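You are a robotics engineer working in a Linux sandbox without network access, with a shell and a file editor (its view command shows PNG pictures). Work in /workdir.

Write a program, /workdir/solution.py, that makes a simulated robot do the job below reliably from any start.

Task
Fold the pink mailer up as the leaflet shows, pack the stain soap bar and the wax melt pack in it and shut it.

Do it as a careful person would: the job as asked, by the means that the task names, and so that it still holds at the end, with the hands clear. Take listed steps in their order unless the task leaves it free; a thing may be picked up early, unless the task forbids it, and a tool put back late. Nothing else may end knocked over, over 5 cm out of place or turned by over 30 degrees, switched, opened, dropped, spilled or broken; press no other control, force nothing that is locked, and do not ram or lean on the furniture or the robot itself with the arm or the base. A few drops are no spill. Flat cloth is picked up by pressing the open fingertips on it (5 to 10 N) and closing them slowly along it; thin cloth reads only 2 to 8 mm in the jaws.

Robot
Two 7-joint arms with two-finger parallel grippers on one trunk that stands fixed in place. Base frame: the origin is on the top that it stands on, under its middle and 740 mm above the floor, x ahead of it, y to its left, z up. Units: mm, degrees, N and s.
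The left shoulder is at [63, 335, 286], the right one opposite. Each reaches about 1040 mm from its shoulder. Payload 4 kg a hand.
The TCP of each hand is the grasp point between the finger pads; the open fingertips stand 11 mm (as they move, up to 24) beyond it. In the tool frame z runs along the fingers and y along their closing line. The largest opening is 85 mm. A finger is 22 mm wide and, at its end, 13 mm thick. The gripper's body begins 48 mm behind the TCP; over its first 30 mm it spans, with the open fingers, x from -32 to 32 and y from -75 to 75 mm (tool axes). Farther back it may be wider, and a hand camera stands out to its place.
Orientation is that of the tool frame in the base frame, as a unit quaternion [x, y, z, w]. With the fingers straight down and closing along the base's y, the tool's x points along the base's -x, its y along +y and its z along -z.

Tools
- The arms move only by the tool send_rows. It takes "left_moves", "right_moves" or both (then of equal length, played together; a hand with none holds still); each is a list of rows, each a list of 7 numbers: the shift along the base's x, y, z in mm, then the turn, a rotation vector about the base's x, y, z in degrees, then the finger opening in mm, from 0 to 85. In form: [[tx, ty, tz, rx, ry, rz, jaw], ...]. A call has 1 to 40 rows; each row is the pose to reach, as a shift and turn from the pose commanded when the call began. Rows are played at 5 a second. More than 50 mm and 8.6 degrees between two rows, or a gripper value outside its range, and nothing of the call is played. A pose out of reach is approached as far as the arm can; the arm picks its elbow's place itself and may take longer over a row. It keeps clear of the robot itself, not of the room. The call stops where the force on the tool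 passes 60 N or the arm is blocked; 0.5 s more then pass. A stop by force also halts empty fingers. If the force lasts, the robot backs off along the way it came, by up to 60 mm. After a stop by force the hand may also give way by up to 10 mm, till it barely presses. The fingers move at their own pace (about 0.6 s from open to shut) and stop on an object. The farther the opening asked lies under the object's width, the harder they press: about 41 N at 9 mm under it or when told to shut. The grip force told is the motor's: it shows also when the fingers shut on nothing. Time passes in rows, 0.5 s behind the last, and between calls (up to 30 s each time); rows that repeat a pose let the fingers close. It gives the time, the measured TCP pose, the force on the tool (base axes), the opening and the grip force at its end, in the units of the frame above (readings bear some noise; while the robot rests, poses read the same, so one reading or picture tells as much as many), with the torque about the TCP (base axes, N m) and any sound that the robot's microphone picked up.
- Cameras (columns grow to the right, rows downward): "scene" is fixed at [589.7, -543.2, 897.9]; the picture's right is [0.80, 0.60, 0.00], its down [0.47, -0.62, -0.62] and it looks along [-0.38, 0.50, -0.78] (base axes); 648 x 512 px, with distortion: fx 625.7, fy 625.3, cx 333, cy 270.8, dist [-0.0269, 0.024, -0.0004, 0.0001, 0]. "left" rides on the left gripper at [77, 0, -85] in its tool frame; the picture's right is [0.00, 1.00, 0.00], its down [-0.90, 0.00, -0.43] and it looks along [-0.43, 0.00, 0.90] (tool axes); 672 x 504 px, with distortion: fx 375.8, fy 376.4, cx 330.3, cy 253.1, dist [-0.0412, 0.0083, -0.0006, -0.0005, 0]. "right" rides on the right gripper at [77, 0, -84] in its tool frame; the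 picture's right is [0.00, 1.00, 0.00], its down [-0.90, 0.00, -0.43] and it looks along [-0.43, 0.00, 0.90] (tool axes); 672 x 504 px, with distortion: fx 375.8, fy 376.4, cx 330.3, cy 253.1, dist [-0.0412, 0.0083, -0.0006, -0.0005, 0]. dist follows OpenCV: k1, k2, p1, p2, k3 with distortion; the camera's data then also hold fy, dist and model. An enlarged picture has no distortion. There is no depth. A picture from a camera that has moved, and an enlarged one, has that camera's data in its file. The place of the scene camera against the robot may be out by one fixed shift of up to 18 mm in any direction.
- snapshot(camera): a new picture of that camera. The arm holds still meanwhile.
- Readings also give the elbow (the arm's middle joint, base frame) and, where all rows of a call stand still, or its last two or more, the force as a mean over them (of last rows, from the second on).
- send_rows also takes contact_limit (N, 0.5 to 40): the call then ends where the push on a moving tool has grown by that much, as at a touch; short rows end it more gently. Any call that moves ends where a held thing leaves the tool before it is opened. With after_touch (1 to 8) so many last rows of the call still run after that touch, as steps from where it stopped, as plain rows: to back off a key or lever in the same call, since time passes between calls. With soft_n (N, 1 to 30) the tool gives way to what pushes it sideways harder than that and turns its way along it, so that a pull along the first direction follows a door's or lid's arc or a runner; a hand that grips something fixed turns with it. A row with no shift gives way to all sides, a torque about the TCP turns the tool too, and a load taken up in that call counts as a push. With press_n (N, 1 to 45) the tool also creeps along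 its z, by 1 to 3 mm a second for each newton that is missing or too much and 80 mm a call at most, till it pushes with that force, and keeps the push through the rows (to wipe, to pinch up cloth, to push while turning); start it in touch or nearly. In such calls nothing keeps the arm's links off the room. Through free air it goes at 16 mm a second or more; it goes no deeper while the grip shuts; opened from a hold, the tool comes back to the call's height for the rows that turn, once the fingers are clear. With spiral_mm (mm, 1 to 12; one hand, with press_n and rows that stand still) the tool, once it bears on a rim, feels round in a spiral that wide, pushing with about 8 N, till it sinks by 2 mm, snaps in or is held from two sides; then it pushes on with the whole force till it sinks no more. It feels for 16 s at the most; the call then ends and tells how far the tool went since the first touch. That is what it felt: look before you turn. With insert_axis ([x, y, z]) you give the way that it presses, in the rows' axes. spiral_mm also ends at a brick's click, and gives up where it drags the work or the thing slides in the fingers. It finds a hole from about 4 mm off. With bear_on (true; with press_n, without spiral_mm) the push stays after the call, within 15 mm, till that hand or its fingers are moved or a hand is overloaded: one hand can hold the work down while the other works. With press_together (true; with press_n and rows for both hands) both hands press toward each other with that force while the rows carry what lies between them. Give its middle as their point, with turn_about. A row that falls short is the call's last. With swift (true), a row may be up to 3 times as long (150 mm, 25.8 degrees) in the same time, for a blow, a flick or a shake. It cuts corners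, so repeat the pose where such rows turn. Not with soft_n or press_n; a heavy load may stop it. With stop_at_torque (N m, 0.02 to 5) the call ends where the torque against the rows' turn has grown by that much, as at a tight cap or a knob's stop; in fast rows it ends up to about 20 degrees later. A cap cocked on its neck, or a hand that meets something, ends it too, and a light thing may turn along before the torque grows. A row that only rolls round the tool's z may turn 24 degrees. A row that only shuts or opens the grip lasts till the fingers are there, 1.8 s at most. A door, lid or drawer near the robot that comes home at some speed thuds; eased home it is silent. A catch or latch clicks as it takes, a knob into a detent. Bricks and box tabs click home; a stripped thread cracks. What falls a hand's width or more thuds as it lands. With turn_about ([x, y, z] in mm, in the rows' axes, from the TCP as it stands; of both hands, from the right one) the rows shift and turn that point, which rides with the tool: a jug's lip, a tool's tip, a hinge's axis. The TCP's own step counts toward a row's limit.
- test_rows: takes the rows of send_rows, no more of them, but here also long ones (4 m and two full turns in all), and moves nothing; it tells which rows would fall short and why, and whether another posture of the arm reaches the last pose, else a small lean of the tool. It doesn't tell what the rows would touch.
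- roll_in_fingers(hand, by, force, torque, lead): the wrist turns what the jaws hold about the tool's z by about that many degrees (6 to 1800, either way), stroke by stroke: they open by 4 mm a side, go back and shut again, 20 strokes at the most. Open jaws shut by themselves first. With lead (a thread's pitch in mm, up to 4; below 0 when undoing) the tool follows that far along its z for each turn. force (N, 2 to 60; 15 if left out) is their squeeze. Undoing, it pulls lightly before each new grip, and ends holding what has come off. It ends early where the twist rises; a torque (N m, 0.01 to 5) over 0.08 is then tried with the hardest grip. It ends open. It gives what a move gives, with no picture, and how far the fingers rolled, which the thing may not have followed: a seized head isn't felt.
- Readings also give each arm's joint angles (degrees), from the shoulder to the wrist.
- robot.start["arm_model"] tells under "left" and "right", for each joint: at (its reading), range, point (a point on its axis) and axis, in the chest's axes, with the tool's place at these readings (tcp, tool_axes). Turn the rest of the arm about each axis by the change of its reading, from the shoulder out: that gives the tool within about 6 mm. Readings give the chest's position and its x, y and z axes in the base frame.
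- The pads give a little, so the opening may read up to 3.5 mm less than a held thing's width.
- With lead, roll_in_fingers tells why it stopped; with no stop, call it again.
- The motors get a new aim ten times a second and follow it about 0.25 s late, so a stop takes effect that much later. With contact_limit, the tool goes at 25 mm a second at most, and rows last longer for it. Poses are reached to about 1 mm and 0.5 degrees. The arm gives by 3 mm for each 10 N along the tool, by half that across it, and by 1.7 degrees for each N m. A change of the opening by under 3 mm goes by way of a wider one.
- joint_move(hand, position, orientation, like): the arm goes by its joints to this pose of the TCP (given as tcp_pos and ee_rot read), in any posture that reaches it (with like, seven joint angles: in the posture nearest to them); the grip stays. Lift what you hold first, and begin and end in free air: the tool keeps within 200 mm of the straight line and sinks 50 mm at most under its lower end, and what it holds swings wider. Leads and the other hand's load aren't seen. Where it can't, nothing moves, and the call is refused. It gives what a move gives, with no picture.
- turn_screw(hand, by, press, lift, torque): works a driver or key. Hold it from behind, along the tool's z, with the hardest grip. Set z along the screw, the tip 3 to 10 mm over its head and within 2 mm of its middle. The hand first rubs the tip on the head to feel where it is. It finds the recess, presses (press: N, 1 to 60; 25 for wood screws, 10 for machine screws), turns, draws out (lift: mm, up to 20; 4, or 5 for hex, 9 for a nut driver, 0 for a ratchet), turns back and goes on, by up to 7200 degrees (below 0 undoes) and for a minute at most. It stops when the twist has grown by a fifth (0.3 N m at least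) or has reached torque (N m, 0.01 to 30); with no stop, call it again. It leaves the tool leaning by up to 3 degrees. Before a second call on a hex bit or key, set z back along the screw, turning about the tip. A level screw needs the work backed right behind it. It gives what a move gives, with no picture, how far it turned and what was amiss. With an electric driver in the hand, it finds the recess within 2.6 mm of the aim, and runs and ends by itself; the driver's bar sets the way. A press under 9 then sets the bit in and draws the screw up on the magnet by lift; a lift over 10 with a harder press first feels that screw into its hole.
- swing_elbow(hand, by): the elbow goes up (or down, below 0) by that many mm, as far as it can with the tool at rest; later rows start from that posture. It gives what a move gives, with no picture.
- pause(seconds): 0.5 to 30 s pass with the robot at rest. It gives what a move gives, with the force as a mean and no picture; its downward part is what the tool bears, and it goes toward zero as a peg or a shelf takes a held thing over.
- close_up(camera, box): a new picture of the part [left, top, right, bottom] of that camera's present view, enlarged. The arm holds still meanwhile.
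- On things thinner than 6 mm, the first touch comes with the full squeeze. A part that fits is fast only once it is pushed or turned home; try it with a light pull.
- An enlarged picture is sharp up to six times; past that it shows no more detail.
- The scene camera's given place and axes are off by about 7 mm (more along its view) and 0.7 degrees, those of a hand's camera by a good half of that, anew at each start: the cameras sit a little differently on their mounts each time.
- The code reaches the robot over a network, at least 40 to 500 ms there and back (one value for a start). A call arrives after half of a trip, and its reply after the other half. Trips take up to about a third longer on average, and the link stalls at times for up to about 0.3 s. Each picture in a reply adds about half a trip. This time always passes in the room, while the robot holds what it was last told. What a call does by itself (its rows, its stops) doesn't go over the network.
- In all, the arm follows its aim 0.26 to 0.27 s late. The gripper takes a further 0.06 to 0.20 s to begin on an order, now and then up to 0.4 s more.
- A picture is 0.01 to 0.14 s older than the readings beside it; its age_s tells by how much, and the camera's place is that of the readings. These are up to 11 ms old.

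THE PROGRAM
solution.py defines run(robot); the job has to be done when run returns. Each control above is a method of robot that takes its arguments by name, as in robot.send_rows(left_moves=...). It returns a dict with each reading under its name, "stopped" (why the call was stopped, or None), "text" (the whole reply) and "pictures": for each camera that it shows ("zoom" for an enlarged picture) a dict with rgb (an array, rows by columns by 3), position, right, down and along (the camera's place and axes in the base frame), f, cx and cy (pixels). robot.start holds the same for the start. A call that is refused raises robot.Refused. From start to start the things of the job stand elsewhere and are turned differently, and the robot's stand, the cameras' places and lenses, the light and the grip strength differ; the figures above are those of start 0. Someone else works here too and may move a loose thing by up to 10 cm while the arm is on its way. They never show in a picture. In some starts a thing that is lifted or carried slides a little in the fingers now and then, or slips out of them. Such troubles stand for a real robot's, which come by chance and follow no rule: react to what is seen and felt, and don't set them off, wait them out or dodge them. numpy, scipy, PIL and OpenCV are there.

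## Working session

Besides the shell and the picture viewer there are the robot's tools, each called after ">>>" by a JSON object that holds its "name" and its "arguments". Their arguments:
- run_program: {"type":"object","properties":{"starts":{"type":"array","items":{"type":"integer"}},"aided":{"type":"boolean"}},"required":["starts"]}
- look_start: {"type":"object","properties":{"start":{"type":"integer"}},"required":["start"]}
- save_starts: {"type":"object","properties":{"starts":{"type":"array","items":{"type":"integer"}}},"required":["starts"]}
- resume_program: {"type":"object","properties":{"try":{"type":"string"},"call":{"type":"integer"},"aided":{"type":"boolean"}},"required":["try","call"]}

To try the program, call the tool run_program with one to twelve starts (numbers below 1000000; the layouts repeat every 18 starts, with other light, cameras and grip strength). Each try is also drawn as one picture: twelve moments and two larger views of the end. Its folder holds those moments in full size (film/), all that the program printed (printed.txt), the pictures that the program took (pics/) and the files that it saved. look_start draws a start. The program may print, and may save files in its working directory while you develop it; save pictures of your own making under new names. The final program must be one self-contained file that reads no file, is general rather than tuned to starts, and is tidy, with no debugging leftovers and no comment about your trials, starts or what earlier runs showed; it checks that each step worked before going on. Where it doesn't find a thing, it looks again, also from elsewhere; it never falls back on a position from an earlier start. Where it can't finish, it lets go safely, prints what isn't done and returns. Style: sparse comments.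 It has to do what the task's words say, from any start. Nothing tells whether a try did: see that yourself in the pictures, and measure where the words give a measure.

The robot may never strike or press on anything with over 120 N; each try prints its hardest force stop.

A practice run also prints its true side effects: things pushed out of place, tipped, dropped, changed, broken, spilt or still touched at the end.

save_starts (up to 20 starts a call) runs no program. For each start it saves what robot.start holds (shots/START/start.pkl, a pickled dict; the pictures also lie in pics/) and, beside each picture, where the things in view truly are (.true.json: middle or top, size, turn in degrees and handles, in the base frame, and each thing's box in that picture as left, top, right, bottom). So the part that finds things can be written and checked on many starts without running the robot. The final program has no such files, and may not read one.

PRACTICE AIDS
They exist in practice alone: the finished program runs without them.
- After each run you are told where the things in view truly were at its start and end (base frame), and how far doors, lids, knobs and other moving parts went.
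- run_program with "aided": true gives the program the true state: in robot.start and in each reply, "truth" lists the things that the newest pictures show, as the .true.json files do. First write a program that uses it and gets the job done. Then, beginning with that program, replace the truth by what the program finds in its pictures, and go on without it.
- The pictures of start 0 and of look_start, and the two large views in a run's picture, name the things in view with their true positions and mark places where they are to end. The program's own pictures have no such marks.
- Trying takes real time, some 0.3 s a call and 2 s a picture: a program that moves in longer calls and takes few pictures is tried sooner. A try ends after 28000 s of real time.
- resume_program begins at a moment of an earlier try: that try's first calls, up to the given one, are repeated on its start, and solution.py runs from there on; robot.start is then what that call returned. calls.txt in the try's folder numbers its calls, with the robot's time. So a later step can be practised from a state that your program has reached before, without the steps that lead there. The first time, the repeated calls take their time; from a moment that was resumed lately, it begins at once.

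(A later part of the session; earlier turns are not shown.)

```bash
cd /workdir && cat src/e_job.py
```

```text
# ---------------------------------------------------------------- the job

IN_FRONT = np.array([300, 0, 90])
AROUND = [(560, 330), (80, 520), (120, 150), (380, 680)]
GOOD_DOUBT = np.r_[10, 10, 12, 0, 0, 0, 0]


def apart(a, b):
    """How far two places differ, a degree counting as three mm."""
    difference = (np.asarray(a) - b)[..., :3]
    return norm(difference[..., :2]) + 3 * np.abs(wrap(difference[..., 2]))


class Job:
    def __init__(self, robot):
        self.arms, self.eyes = Arms(robot), Eyes()
        self.mailer = Thing("pink mailer", "pink", mailer_panels(), 3)
        self.goods = [block("stain soap bar", "green", 85, 50, 19), block("wax melt pack", "purple", 90, 50, 20)]
        self.planner = Planner(self.arms, [self.mailer, *self.goods])
        self.hands = left, right = [Hand(name, self.planner) for name in HANDS]
        left.other, right.other = right, left
        self.stations, self.swept, self.carrier, self.creased, self.packed = {}, NOTHING, None, set(), []

    # ------------------------------------------------------------ looking

    def picture(self, camera):
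        shot = self.arms.call("snapshot", camera=camera)["pictures"][camera]
        return Picture(camera, shot, joined(STAND, *map(self.arms.body, HANDS)))

    def watch(self, hands, spot, height=300, roll=None):
        """Takes the best placed of these hands to where its camera looks down on this spot."""
        def wish(x, y, z, heading, turned):
            miss = vec(x, y) - (0.35 * z - 45)[:, None] * vec(cos(heading), sin(heading)) - spot[:2]
            return norm(miss) ** 2 / 40 + (z - height) ** 2 / 8 + (0 if roll is None else (turned - roll) ** 2 / 5)

        alone, standing = len(hands) > 1, self.planner.standing()
        goals = [(*self.planner.free_pose(h, wish, standing if alone else joined(standing, self.arms.body(OTHER[h]))), h) for h in hands]
        goal, _, hand = min(goals, key=lambda option: option[1])
        self.planner.travel(hand, goal, goal[0][2], alone=alone)

    def survey(self):
        """Maps the room, finds the three things, and finds from the flat mailer how the cameras sit."""
        def scan(hand):
            pictures.append(self.picture(hand))
            p, R, jaw = self.arms.aim[hand]
            steps = [(p + shift * R[:, 1], R, jaw) for shift in (50, -50)]
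            self.arms.go({hand: [max(steps, key=lambda pose: self.planner.spare(hand, pose, self.arms.body(OTHER[hand])))]}, rest=1)
            clouds.append((stereo(pictures[-1], self.picture(hand)), pictures[-1].position))

        clouds, visited = [(NOTHING[0], UP)], joined(*map(self.arms.body, HANDS))
        self.planner.room = Room(clouds, visited)
        for spots in ([None, *AROUND[:2]], AROUND[::-1]):
            pictures = []
            for spot in spots:
                for hand in HANDS:
                    if spot:
                        self.watch([hand], np.array(spot) * [1, SIGN[hand]], 320)
                    scan(hand)
                pictures.append(self.picture("scene"))
                self.planner.room = Room(clouds, visited)
            self.eyes.spot(self.mailer, pictures)
            middle = self.mailer.frame.world(vec(0, 50, 0))
            for hand in sorted(HANDS, key=lambda h: SIGN[h] * middle[1]):
                waiting = self.arms.aim[hand]
                for roll in (100, 0, -100):
                    self.watch([hand], middle, 290, roll * SIGN[hand])
                    scan(hand)
                self.planner.travel(hand, waiting, 290)
            self.eyes.spot(self.mailer, pictures)
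            if self.eyes.refine(self.mailer, pictures, np.r_[20, 20, 5, 0 * self.mailer.state[3:]], True)[0] > 0.8:
                break
        else:
            raise Failed("the pink mailer was not found")
        for good in self.goods:
            if not self.find(good, pictures):
                self.seek(good)
        self.planner.room = Room(clouds, visited, joined(*[thing.balls() for thing in self.planner.things]))

    def find(self, good, pictures, nearby=False):
        if nearby:
            self.eyes.match(good, pictures, GOOD_DOUBT)
        else:
            self.eyes.spot(good, pictures)
        share, doubt = self.eyes.refine(good, pictures, GOOD_DOUBT)
        return share > 0.5 and doubt[:2].max() < 4

    def seek(self, good):
        """Looks for a good from above where it was last, and then all around."""
        for spot in [good.state[:2].copy(), *[np.array([x, s * y]) for x, y in AROUND for s in (1, -1)]]:
            self.watch(HANDS, spot, 240)
            if self.find(good, [self.picture(camera) for camera in CAMERAS]):
                return
        raise Failed(f"the {good.name} was not found")

    def look(self, folds=()):
        """Finds the mailer again. folds are the angles that the last step should have left."""
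        mailer, folds = self.mailer, dict(folds)
        before, expected = mailer.state, mailer.per_panel(folds, mailer.state)
        springy = {panel: 3 for panel in ("front", "back", "lid", "flap", "left wing", "right wing") if mailer[panel]}
        doubt = mailer.per_panel({**springy, **dict.fromkeys(folds, 12)}, np.r_[8, 8, 3, 0 * before[3:]])
        for attempt in range(4):
            pictures, mailer.state = [self.picture(camera) for camera in CAMERAS], expected
            if attempt:
                self.eyes.match(mailer, pictures, np.r_[40, 40, 10, doubt[3:]], before)
            self.eyes.match(mailer, pictures, doubt, before)
            share, left = self.eyes.refine(mailer, pictures, doubt)
            if share > 0.72 - 0.05 * attempt and left[:2].max() < 2:
                return pictures
            free = [hand for hand in self.hands if not hand.hold and self.arms.state[hand.name + "_grasp_force"] < 5 and hand.pose[0][2] > 80]
            if attempt and free:
                self.watch([free[attempt % len(free)].name], mailer.frame.origin, 280)
        raise Failed("the pink mailer was not recognised")

    # ------------------------------------------------------------ placing the mailer

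    def card(self, *shapes):
        flat = 0 * self.mailer.state
        return thinned((np.array([self.mailer.outline(self.mailer.per_panel(shape, flat)) for shape in shapes]), np.array(5.0)), 28)

    def loose_goods(self):
        return joined(NOTHING, *[good.balls() for good in self.goods if good not in self.packed])

    def roles(self, places, step):
        """The cost of a step at these places with either hand leading."""
        leading, other = STEP_POSES[step]
        costs = self.planner.strain(places, stacked(leading))
        return costs + (costs if other is leading else self.planner.strain(places, stacked(other)))[::-1]

    def leader(self, step, place=None):
        return self.hands[self.roles([self.mailer.state[:3] if place is None else place], step).argmin()]

    def station_cost(self, name):
        steps, shapes, rests = STATIONS[name]
        card = self.card(*shapes)
        return lambda places: self.planner.crowding(places, card, rests) + sum(self.roles(places, step).min(0) for step in steps)

    def plan_front(self):
        """Where and with which hand the front wall is lifted, the finger's poses at its edge, and the other hand's hold."""
        def cost(hand, points):
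            places, (heading, u, hold_u, hold_heading, *lean) = points[:, :3], points[:, 3:].T
            frames, at = Frame(*places.T), front_edge(u, heading)
            first, last = (frames.place(at(*spot), hand.side) for spot in ((70, 0), (-16, 26)))
            hold = frames.place(tip(hold_u, 25, 3, hold_heading, lean), -hand.side)
            a, b = arm_balls(hand.name, last), arm_balls(hand.other.name, hold)
            between = (norm(a[0][:, :, None] - b[0][:, None]) - a[1][:, None] - b[1]).min((1, 2))
            spares = [planner.spare(hand.name, first), planner.spare(hand.name, last), planner.spare(hand.other.name, hold)]
            return (squeeze(np.array(spares)).sum(0) + 3 * squeeze(between, 12) + planner.crowding(places, wall, rests)
                    + 3 * np.maximum(planner.crowding(places, blank, rests) - planner.crowding([here], blank, rests), 0)
                    + 10 * squeeze(20 - np.abs(np.abs(u) - 50), 0) + (u + hold_u) ** 2 / 60 + norm(vec(*lean)) ** 2 / 8
                    + squeeze(planner.room.support(first[0]), 10) / 10 + 1.5 * apart(places, here))

        planner, here, rests = self.planner, self.mailer.state[:3], [(0, 25)]
        blank, wall = self.card({}), self.card({"front": 60}, {"front": 110})
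        wall = tuple(part[wall[0][:, 2] > 10] for part in wall)
        for shifts in ([0], range(-140, 141, 70)):
            starts = grid(shifts, shifts, shifts, (-90, 90), (-40, 40), [0], (80, -100), (-12, 12), [12]) * [1, 1, 0.5, *[1] * 6]
            spread = np.r_[np.array([25, 25, 8]) * (len(shifts) > 1), 0, 15, 20, 35, 6, 5]
            plans = [(*search(lambda points: cost(hand, points), starts + np.r_[here, [0] * 6], spread, 14), hand) for hand in self.hands]
            (*place, heading, u, hold_u, hold_heading, lean_u, lean_v), least, hand = min(plans, key=lambda plan: plan[1])
            if least < 500:
                break
        return np.array(place), hand, front_edge(u, heading), tip(hold_u, 25, 3, hold_heading, (lean_u, lean_v))

    def plan_carry(self, start, station, shape, avoid):
        """The hand, the heading of its pinch on the front wall, and the mailer's way to this station."""
        goal, plans = self.stations[station], []
        wanted = self.carrier or (self.leader("back", goal), 180)
        for hand, heading in [wanted, *[option for option in product(self.hands, (180, 0)) if option != wanted]]:
            grip = front_pinch(heading)(0, 6, 0)
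            path, cost = self.planner.slide({hand.name: grip}, start, goal, self.card({**shape, "front": 90}), [(0, 65)], avoid)
            plans.append((cost + 200 * bool(plans), hand, heading, path))
            if plans[0][0] < 300:
                break
        return min(plans, key=lambda plan: plan[0])[1:]

    def plan(self):
        """Chooses the stations, and notes what the card and the hands will sweep on the way."""
        places, near = grid(range(230, 480, 35), range(-400, 401, 40), range(20, 170, 18)), IN_FRONT
        for name in ("fold", "tilt", "shut"):
            cost = self.station_cost(name)
            self.stations[name] = search(lambda x: cost(x) + 0.7 * apart(x, near), np.r_[places, [near]], (20, 25, 8), 16)[0]
            near = self.stations["fold"]
        start, bodies = self.plan_front()[0], [self.mailer.balls()]
        for name, shape in (("tilt", {}), ("fold", {"back": 55}), ("shut", TRAY)):
            steps, shapes, _ = STATIONS[name]
            hand, heading, path = self.plan_carry(start, name, shape, NOTHING)
            frames, start, card = Frame(*columns(path)), self.stations[name], self.card(shape)
            bodies += [(frames.world(card[0]), card[1]), hand_balls(frames.place(front_pinch(heading)(14, 6, 70), hand.side))]
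            poses = stacked([pose for step in steps for role in STEP_POSES[step] for pose in role])
            bodies += [hand_balls(Frame(*start).place(poses, side)) for side in (1, -1)]
        self.swept = joined(*map(thinned, bodies))

    def drag(self, goal):
        """Draws the flat mailer toward this place under two fingertips, which slip on it by about a third."""
        here = self.mailer.state[:3]
        way = np.r_[goal[:2] - here[:2], wrap(goal[2] - here[2])]
        path = here + way * np.linspace(0, min(1.4, 150 / apart(goal, here)), 8)[:, None]
        options = grid((-170, -60, 0, 60, 170), (0, 90, 180, 240), range(0, 360, 45))
        options = options[(np.abs(options[:, 0]) < 100) | (options[:, 1] == 0)]
        u, v, heading = options.T
        frames = Frame(*columns(path))
        costs = [(squeeze(self.planner.spare(hand, frames.place(tip(u, v, 3, heading)))) + squeeze(self.planner.room.support(frames.world(vec(u, v, 0))))).max(0)
                 for hand in HANDS]
        span = options[:, None, :2] - options[:, :2]
        crossed = apply(self.mailer.frame.axes[:2, :2], span)[..., 1] < 0
        best = np.unravel_index((costs[0][:, None] + costs[1] + squeeze(norm(span), 250) / 12 + 1e4 * crossed).argmin(), crossed.shape)
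        grips = {hand: tip(*options[k, :2], 3, options[k, 2]) for hand, k in zip(HANDS, best)}
        for hand, grip in grips.items():
            self.planner.travel(hand, raised(self.mailer.frame.place(grip), 10), 100, alone=hand == "left")
        for places, by, step in ((path[:1], -7, 6), (path, -7, 8), (path[-1:], 100, 25)):
            paths = {hand: [reachable(hand, Frame(*place).place(raised(grip, by))) for place in places] for hand, grip in grips.items()}
            require(not self.arms.go(paths, step=step, rest=1), "the mailer could not be drawn clear")
        self.mailer.state[:3] = path[5]
        self.look()

    def take(self, hand, heading):
        """Pinches the front wall with this hand."""
        if self.carrier != (hand, heading):
            self.release()
            pinch_wall(hand, front_pinch(heading), 100, alone=True)
            self.carrier = hand, heading
            self.look({"front": 90})

    def release(self):
        if self.carrier:
            hand, self.carrier = self.carrier[0], None
            hand.grip(85)
            hand.move(raised(hand.aim, 90))
            self.look({"front": 86 if self.mailer["left outer"] > 80 else 55})

    def bring(self, station):
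        """Carries the mailer to this station by its front wall, unless it is nearly there."""
        cost = self.station_cost(station)([self.mailer.state[:3], self.stations[station]])
        if cost[0] < cost[1] + 150 and apart(self.mailer.state[:3], self.stations[station]) < (20 if self.carrier else 60):
            return
        shape = {panel: self.mailer[panel] for panel in list(self.mailer.index)[1:]}
        hand, heading, path = self.plan_carry(self.mailer.state[:3], station, shape, self.loose_goods())
        self.take(hand, heading)
        path += (self.mailer.state[:3] - path[0]) * np.linspace(1, 0, len(path))[:, None]
        poses, card = Frame(*path.T).place(hand.aim, hand.side), self.card(shape)
        self.planner.make_way(hand.other.name, joined(thinned(arm_balls(hand.name, poses)), thinned((Frame(*columns(path)).world(card[0]), card[1]))))
        trouble = self.arms.go({hand.name: unstacked(reachable(hand.name, poses))}, step=40)
        self.mailer.state[:3] = min(path, key=lambda place: norm(Frame(*place).place(front_pinch(heading)(0, 6, 0), hand.side)[0] - self.arms.pose(hand.name)[0]))
        require(not trouble and hand.pinches(), "the mailer was lost on its way")
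        self.look()

    # ------------------------------------------------------------ moving the goods

    def grasp_costs(self, places, grips, avoid):
        poses = opened(Frame(*columns(places)).place(grips), 78)
        return np.array([squeeze(self.planner.spare(hand, poses, avoid)) + squeeze(self.planner.spare(hand, raised(poses, 55), avoid))
                         + norm(poses[0] - SHOULDER[hand]) / 5 for hand in HANDS])

    def plan_grasp(self, good, box=None):
        """The cost, the hand, its grip in the good's frame and its lean; with the box's state, for a grip that can be lowered into it."""
        way, lean, aside = grid((0, 180), *((range(-30, 36, 5), (-8, 0, 8)) if box is None else (range(10, 26, 5), [0]))).T
        grips = tip(0, 0, 9 + np.abs(aside) / 3, way, (lean * cos(way), aside), 50)
        avoid = joined(self.planner.standing(good, self.mailer), self.mailer.balls(box))
        costs = self.grasp_costs(good.state[:3], grips, tuple(part[avoid[0][:, 2] > 8] for part in avoid)) + (lean - 18) ** 2 / 10 + aside ** 2
        h, k = np.unravel_index(costs.argmin(), costs.shape)
        return costs[h, k], self.hands[h], (grips[0][k], grips[1][k], 0), lean[k]

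    def pick(self, good, packing):
        for _ in range(3):
            _, hand, grip, lean = self.plan_grasp(good, self.mailer.state if packing else None)
            planned, above = good.state.copy(), opened(raised(good.frame.place(grip), 55), 78)
            self.planner.travel(hand.name, above, 90, alone=True)
            if not self.find(good, [self.picture(hand.name)], nearby=True):
                good.state = planned
                self.seek(good)
            elif apart(good.state, planned) < 40:
                break
        else:
            raise Failed(f"the {good.name} did not stay in its place")
        pose = hand.mailer.frame.seen_from(opened(good.frame.place(grip), 78), hand.side)
        hand.move(raised(pose, 40))
        hand.move(pose, step=5, contact_limit=10)
        hand.grip(0)
        hand.move(raised(hand.aim, 35), carrying=True)
        require(hand.carries(), f"the {good.name} was not caught")
        return hand, grip, lean

    def park(self, good):
        """Sets a good down out of the way, where it can be picked up for packing."""
        def cost(places):
            down = self.grasp_costs(places, stacked([grip]), standing)[HANDS.index(hand.name), :, 0]
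            up = self.grasp_costs(places, later, joined(others, tray)).min((0, 2))
            near = gap((vec(*places.T[:2], 10)[:, None], np.array([50.0])), joined(self.swept, others))
            return down + up + 2 * squeeze(near, 45) + self.planner.crowding(places, shape, [(45, 45), (-45, -45), (45, -45), (-45, 45)]) + norm(places[:, :2] - good.state[:2]) / 4

        hand, grip, _ = self.pick(good, False)
        standing, others = self.planner.standing(good), self.planner.standing(good, self.mailer)
        tray, shape = self.mailer.balls(self.finished_tray()), good.balls(np.r_[0, 0, 0, good.state[3:]])
        later = tip(0, 0, 9, np.array([0, 180]), (np.array([18, -18]), 0), 50)
        place = search(cost, grid(range(0, 600, 50), range(-700, 701, 50), range(0, 360, 60)), (30, 30, 25))[0]
        pose = Frame(*place).place(grip)
        self.planner.travel(hand.name, raised(pose, 30), 50, good, alone=True)
        good.state[:3] = place
        self.set_down(hand, hand.mailer.frame.seen_from(raised(pose, -1), hand.side), 75, 55)
        require(self.find(good, [self.picture(hand.name), self.picture("scene")], nearby=True), f"the {good.name} was lost")

    def set_down(self, hand, pose, jaw, then_up):
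        require(hand.carries(), "a good slid out of the fingers")
        hand.move(raised(pose, 26), carrying=True)
        self.arms.go({hand.name: [hand.world(pose)]}, step=5, rest=1, carrying=True, contact_limit=12)
        hand.grip(jaw)
        hand.move(raised(hand.aim, then_up))

    def finished_tray(self):
        return self.mailer.per_panel(TRAY, np.r_[self.stations["shut"], 0 * self.mailer.state[3:]])

    def clear(self, good):
        if gap(good.balls(), self.swept) < 8 or self.plan_grasp(good, self.finished_tray())[0] > 500:
            self.park(good)

    def inside(self, good):
        u, v, _ = self.mailer.frame.local(good.frame.origin)
        return abs(u) < 80 and abs(v) < 50

    def pack(self, good):
        if self.inside(good):
            return
        if self.plan_grasp(good, self.mailer.state)[0] > 700:
            self.park(good)
        hand, _, lean = self.pick(good, True)
        side = -np.sign(self.mailer.frame.local(self.packed[0].frame.origin)[0]) * hand.side if self.packed else 1
        hand.travel(in_slot(side, 105, lean), 100, load=good, alone=True)
        good.state[:3] = *hand.world(in_slot(side, 14, 0))[0][:2], self.mailer.state[2] + 90
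        self.look()
        hand.move(in_slot(side, 105, lean), carrying=True)
        self.set_down(hand, in_slot(side, 14, lean), 57, 100)
        require(self.find(good, self.look(), nearby=True) and self.inside(good), f"the {good.name} is not in the mailer")

    # ------------------------------------------------------------ the leaflet's steps

    def raise_front(self):
        for _ in range(8):
            place, hand, at, hold = self.plan_front()
            if apart(place, self.mailer.state[:3]) > 1:
                self.drag(place)
                continue
            hand.other.travel(raised(hold, 60), 120, alone=True)
            hand.travel(at(90, 80), 120)
            self.look()
            if apart(place, self.mailer.state[:3]) < 25:
                place = self.mailer.state[:3].copy()
                hand.other.bear(hold, 35, 0, (0, -8))
                self.look()
                if apart(place, self.mailer.state[:3]) < 20:
                    break
                hand.other.lift(90)
        else:
            raise Failed("the mailer could not be put where its front wall is in reach")
        if self.mailer["front"] < 12:
            lift_edge(hand, at, 62, 0, (16, 19))
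        push_over(hand, at, 62, 16)
        hand.other.lift(90)

    def raise_back(self):
        self.bring("tilt")
        hand = self.leader("back")
        self.take(hand, 180)
        tilt_floor(hand)

    def hold_strip(self, hand):
        """This hand holds its side's strip down; the other lets go and looks on."""
        hand.bear(STRIP_HOLD, 38, 120)
        self.release()
        if hand.other.hold:
            hand.other.lift()
        hand.other.travel(LOOKOUT, 100)
        self.look()

    def square_walls(self):
        self.bring("fold")
        if self.carrier:
            self.hold_strip(self.carrier[0].other)
        hand = self.leader("walls")
        if not hand.other.hold:
            self.hold_strip(hand.other)
        if self.mailer["back"] < 66:
            overbend_back(hand)
        overbend_front(hand)
        hand.travel(LOOKOUT, 100)

    def turn_ears(self, hand):
        if not hand.other.hold:
            self.hold_strip(hand.other)
        fold_ears(hand)
        hand.travel(LOOKOUT, 100)

    def first_side(self, hand):
        if hand not in self.creased:
            hand.other.bear(FLOOR_HOLD, 35, pull=(-6, 0))
            if hand.hold:
                hand.lift()
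            hand.travel(LOOKOUT, 100)
            self.look()
            crease_side(hand)
            self.creased.add(hand)
            hand.other.lift(90)
            self.look({f"{hand.name} outer": 45, f"{hand.name} top": 45, f"{hand.name} inner": 8})
            clamp_walls(hand.other)
            self.look({"front": 88, "back": 88})
            free_side(hand)
        else:
            hand.travel(tip(215, 0, 135, -90, (20, -5), 55), 135)
            clamp_walls(hand.other)
        self.lock_side(hand)
        hand.other.lift(50)
        hand.other.travel(LOOKOUT, 100)

    def second_side(self, hand):
        if hand not in self.creased:
            hand.other.bear(WALL_HOLD, 32, 85)
            flatten_ears(hand)
            hand.other.bear(INNER_HOLD, 35, 85, (-6, 0))
            hand.travel(LOOKOUT, 100)
            self.look({f"{hand.name} {wall} ear": 90 for wall in ("front", "back")})
            crease_side(hand)
            self.creased.add(hand)
            free_side(hand)
        else:
            hand.travel(tip(215, 0, 135, -90, (20, -5), 55), 135)
        hand.other.bear(WALL_HOLD, 25, 85)
        self.look({f"{hand.name} outer": 10, f"{hand.name} top": 30, f"{hand.name} inner": 20})
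        self.lock_side(hand)
        for each in self.hands:
            each.lift(60)
        for each in self.hands:
            each.travel(LOOKOUT, 100)

    def lock_side(self, hand):
        self.arms.heard = ""
        require(roll_side(hand) or roll_side(hand), "the tabs of a side did not click home")
        self.mailer.state = self.mailer.per_panel({f"{hand.name} {panel}": TRAY[panel.split()[-1]] for panel in (
            "outer", "top", "inner", "front ear", "back ear")}, self.mailer.state)
        hand.bear(WALL_HOLD, 32, 85)

    def place_tray(self):
        self.bring("shut")
        self.release()

    def hold_corner(self, hand):
        if not hand.hold:
            if hand.other.hold:
                hand.other.lift(50)
            hand.bear(CORNER_HOLD, 25)
            hand.other.travel(tip(200, -40, 180, -90, (6, -10)), 100)
            self.look()

    def bend_wing(self, hand):
        self.hold_corner(hand.other)
        fold_wing(hand)
        hand.move(tip(190, -40, 200, -90, (6, -10)))

    def bend_flap(self, hand):
        self.hold_corner(hand.other)
        fold_flap(hand)
        hand.other.lift(50)
        hand.other.move(tip(190, -50, 120, -90, (8, -20)))

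    def shut(self):
        tuck_wings(self.hands)
        self.look({"lid": 52, "wing": 88})
        tuck_flap(self.leader("tuck"))
        for hand in self.hands:
            hand.travel(tip(200, -20, 160, -90, (10, -10)), 160)
        self.arms.call("pause", seconds=3)

    # ------------------------------------------------------------ the whole

    def let_go(self):
        """Opens the fingers where they hold something and draws both hands up."""
        self.carrier = None
        for hand in HANDS:
            p, R, jaw = self.arms.pose(hand)
            if jaw > 40 and self.arms.state[hand + "_grasp_force"] > 5 and self.planner.room.support(p) > 30:
                self.arms.go({hand: [(p * [1, 1, 0] + 20 * UP, R, 0)]}, step=5, carrying=True, contact_limit=8)
                p, R, jaw = self.arms.pose(hand)
            jaw = min(jaw + 20, 85) if jaw > 1.5 else 0
            self.arms.go({hand: [(p, R, jaw)]}, rest=1)
            back = p - 40 * R[:, 2], R, jaw
            self.arms.go({hand: [reachable(hand, pose) for pose in (back, raised(back, max(120 - back[0][2], 0)))]}, step=15)
        for hand in self.hands:
            hand.hold, hand.strain = None, np.zeros(3)

    def fold(self, step, folds, slack, *args):
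        """Repeats a step till its panels stand within slack of these angles."""
        for _ in range(3):
            try:
                step(*args)
                self.look(folds)
                if all(self.mailer[panel] > angle - slack for panel, angle in folds.items()):
                    return
                trouble = Failed("the card sprang back")
            except Failed as failure:
                trouble = failure
                self.let_go()
                self.look({panel: (self.mailer[panel] + angle) / 2 for panel, angle in folds.items()})
        raise trouble

    def handle(self, step, good):
        for tries_left in (3, 2, 1, 0):
            try:
                return step(good)
            except Failed:
                if not tries_left:
                    raise
                self.let_go()
                self.look()
                self.seek(good)

    def steps(self):
        """Does the job, and names each part before it begins."""
        yield "finding the things"
        self.survey()
        self.plan()
        yield "making room for the mailer"
        for good in self.goods:
            self.handle(self.clear, good)
        yield "raising the front and the back wall"
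        self.fold(self.raise_front, {"front": 52}, 16)
        self.fold(self.raise_back, {"back": 55}, 17)
        self.fold(self.square_walls, {"front": 75, "back": 75}, 11)
        yield "turning the ears in"
        first = self.leader("walls")
        for hand in (first, first.other):
            self.fold(self.turn_ears, {f"{hand.name} {wall} ear": 68 for wall in ("front", "back")}, 22, hand)
        yield "rolling the side walls"
        for step, hand in ((self.first_side, first), (self.second_side, first.other)):
            self.fold(step, {f"{hand.name} outer": 90, "front": 86, "back": 86}, 12, hand)
        yield "packing the goods"
        self.fold(self.place_tray, {}, 0)
        for good in self.goods:
            self.handle(self.pack, good)
            self.packed.append(good)
            self.planner.things.remove(good)
        yield "folding the wings and the tuck flap"
        self.fold(self.place_tray, {}, 0)
        last = self.leader("flap")
        for hand in (last.other, last):
            self.fold(self.bend_wing, {f"{hand.name} wing": 51}, 20, hand)
        self.fold(self.bend_flap, {"flap": 47, "lid": 7}, 20, last)
        yield "shutting the lid"
        self.fold(self.shut, {"lid": 90, "flap": 88, "back": 90}, 8)


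def run(robot):
    job, part = Job(robot), None
    try:
        for part in job.steps():
            print(part)
        print("The mailer is packed and shut.")
    except (Failed, robot.Refused) as trouble:
        job.let_go()
        print(f"Not done from {part} on: {trouble}.")
```

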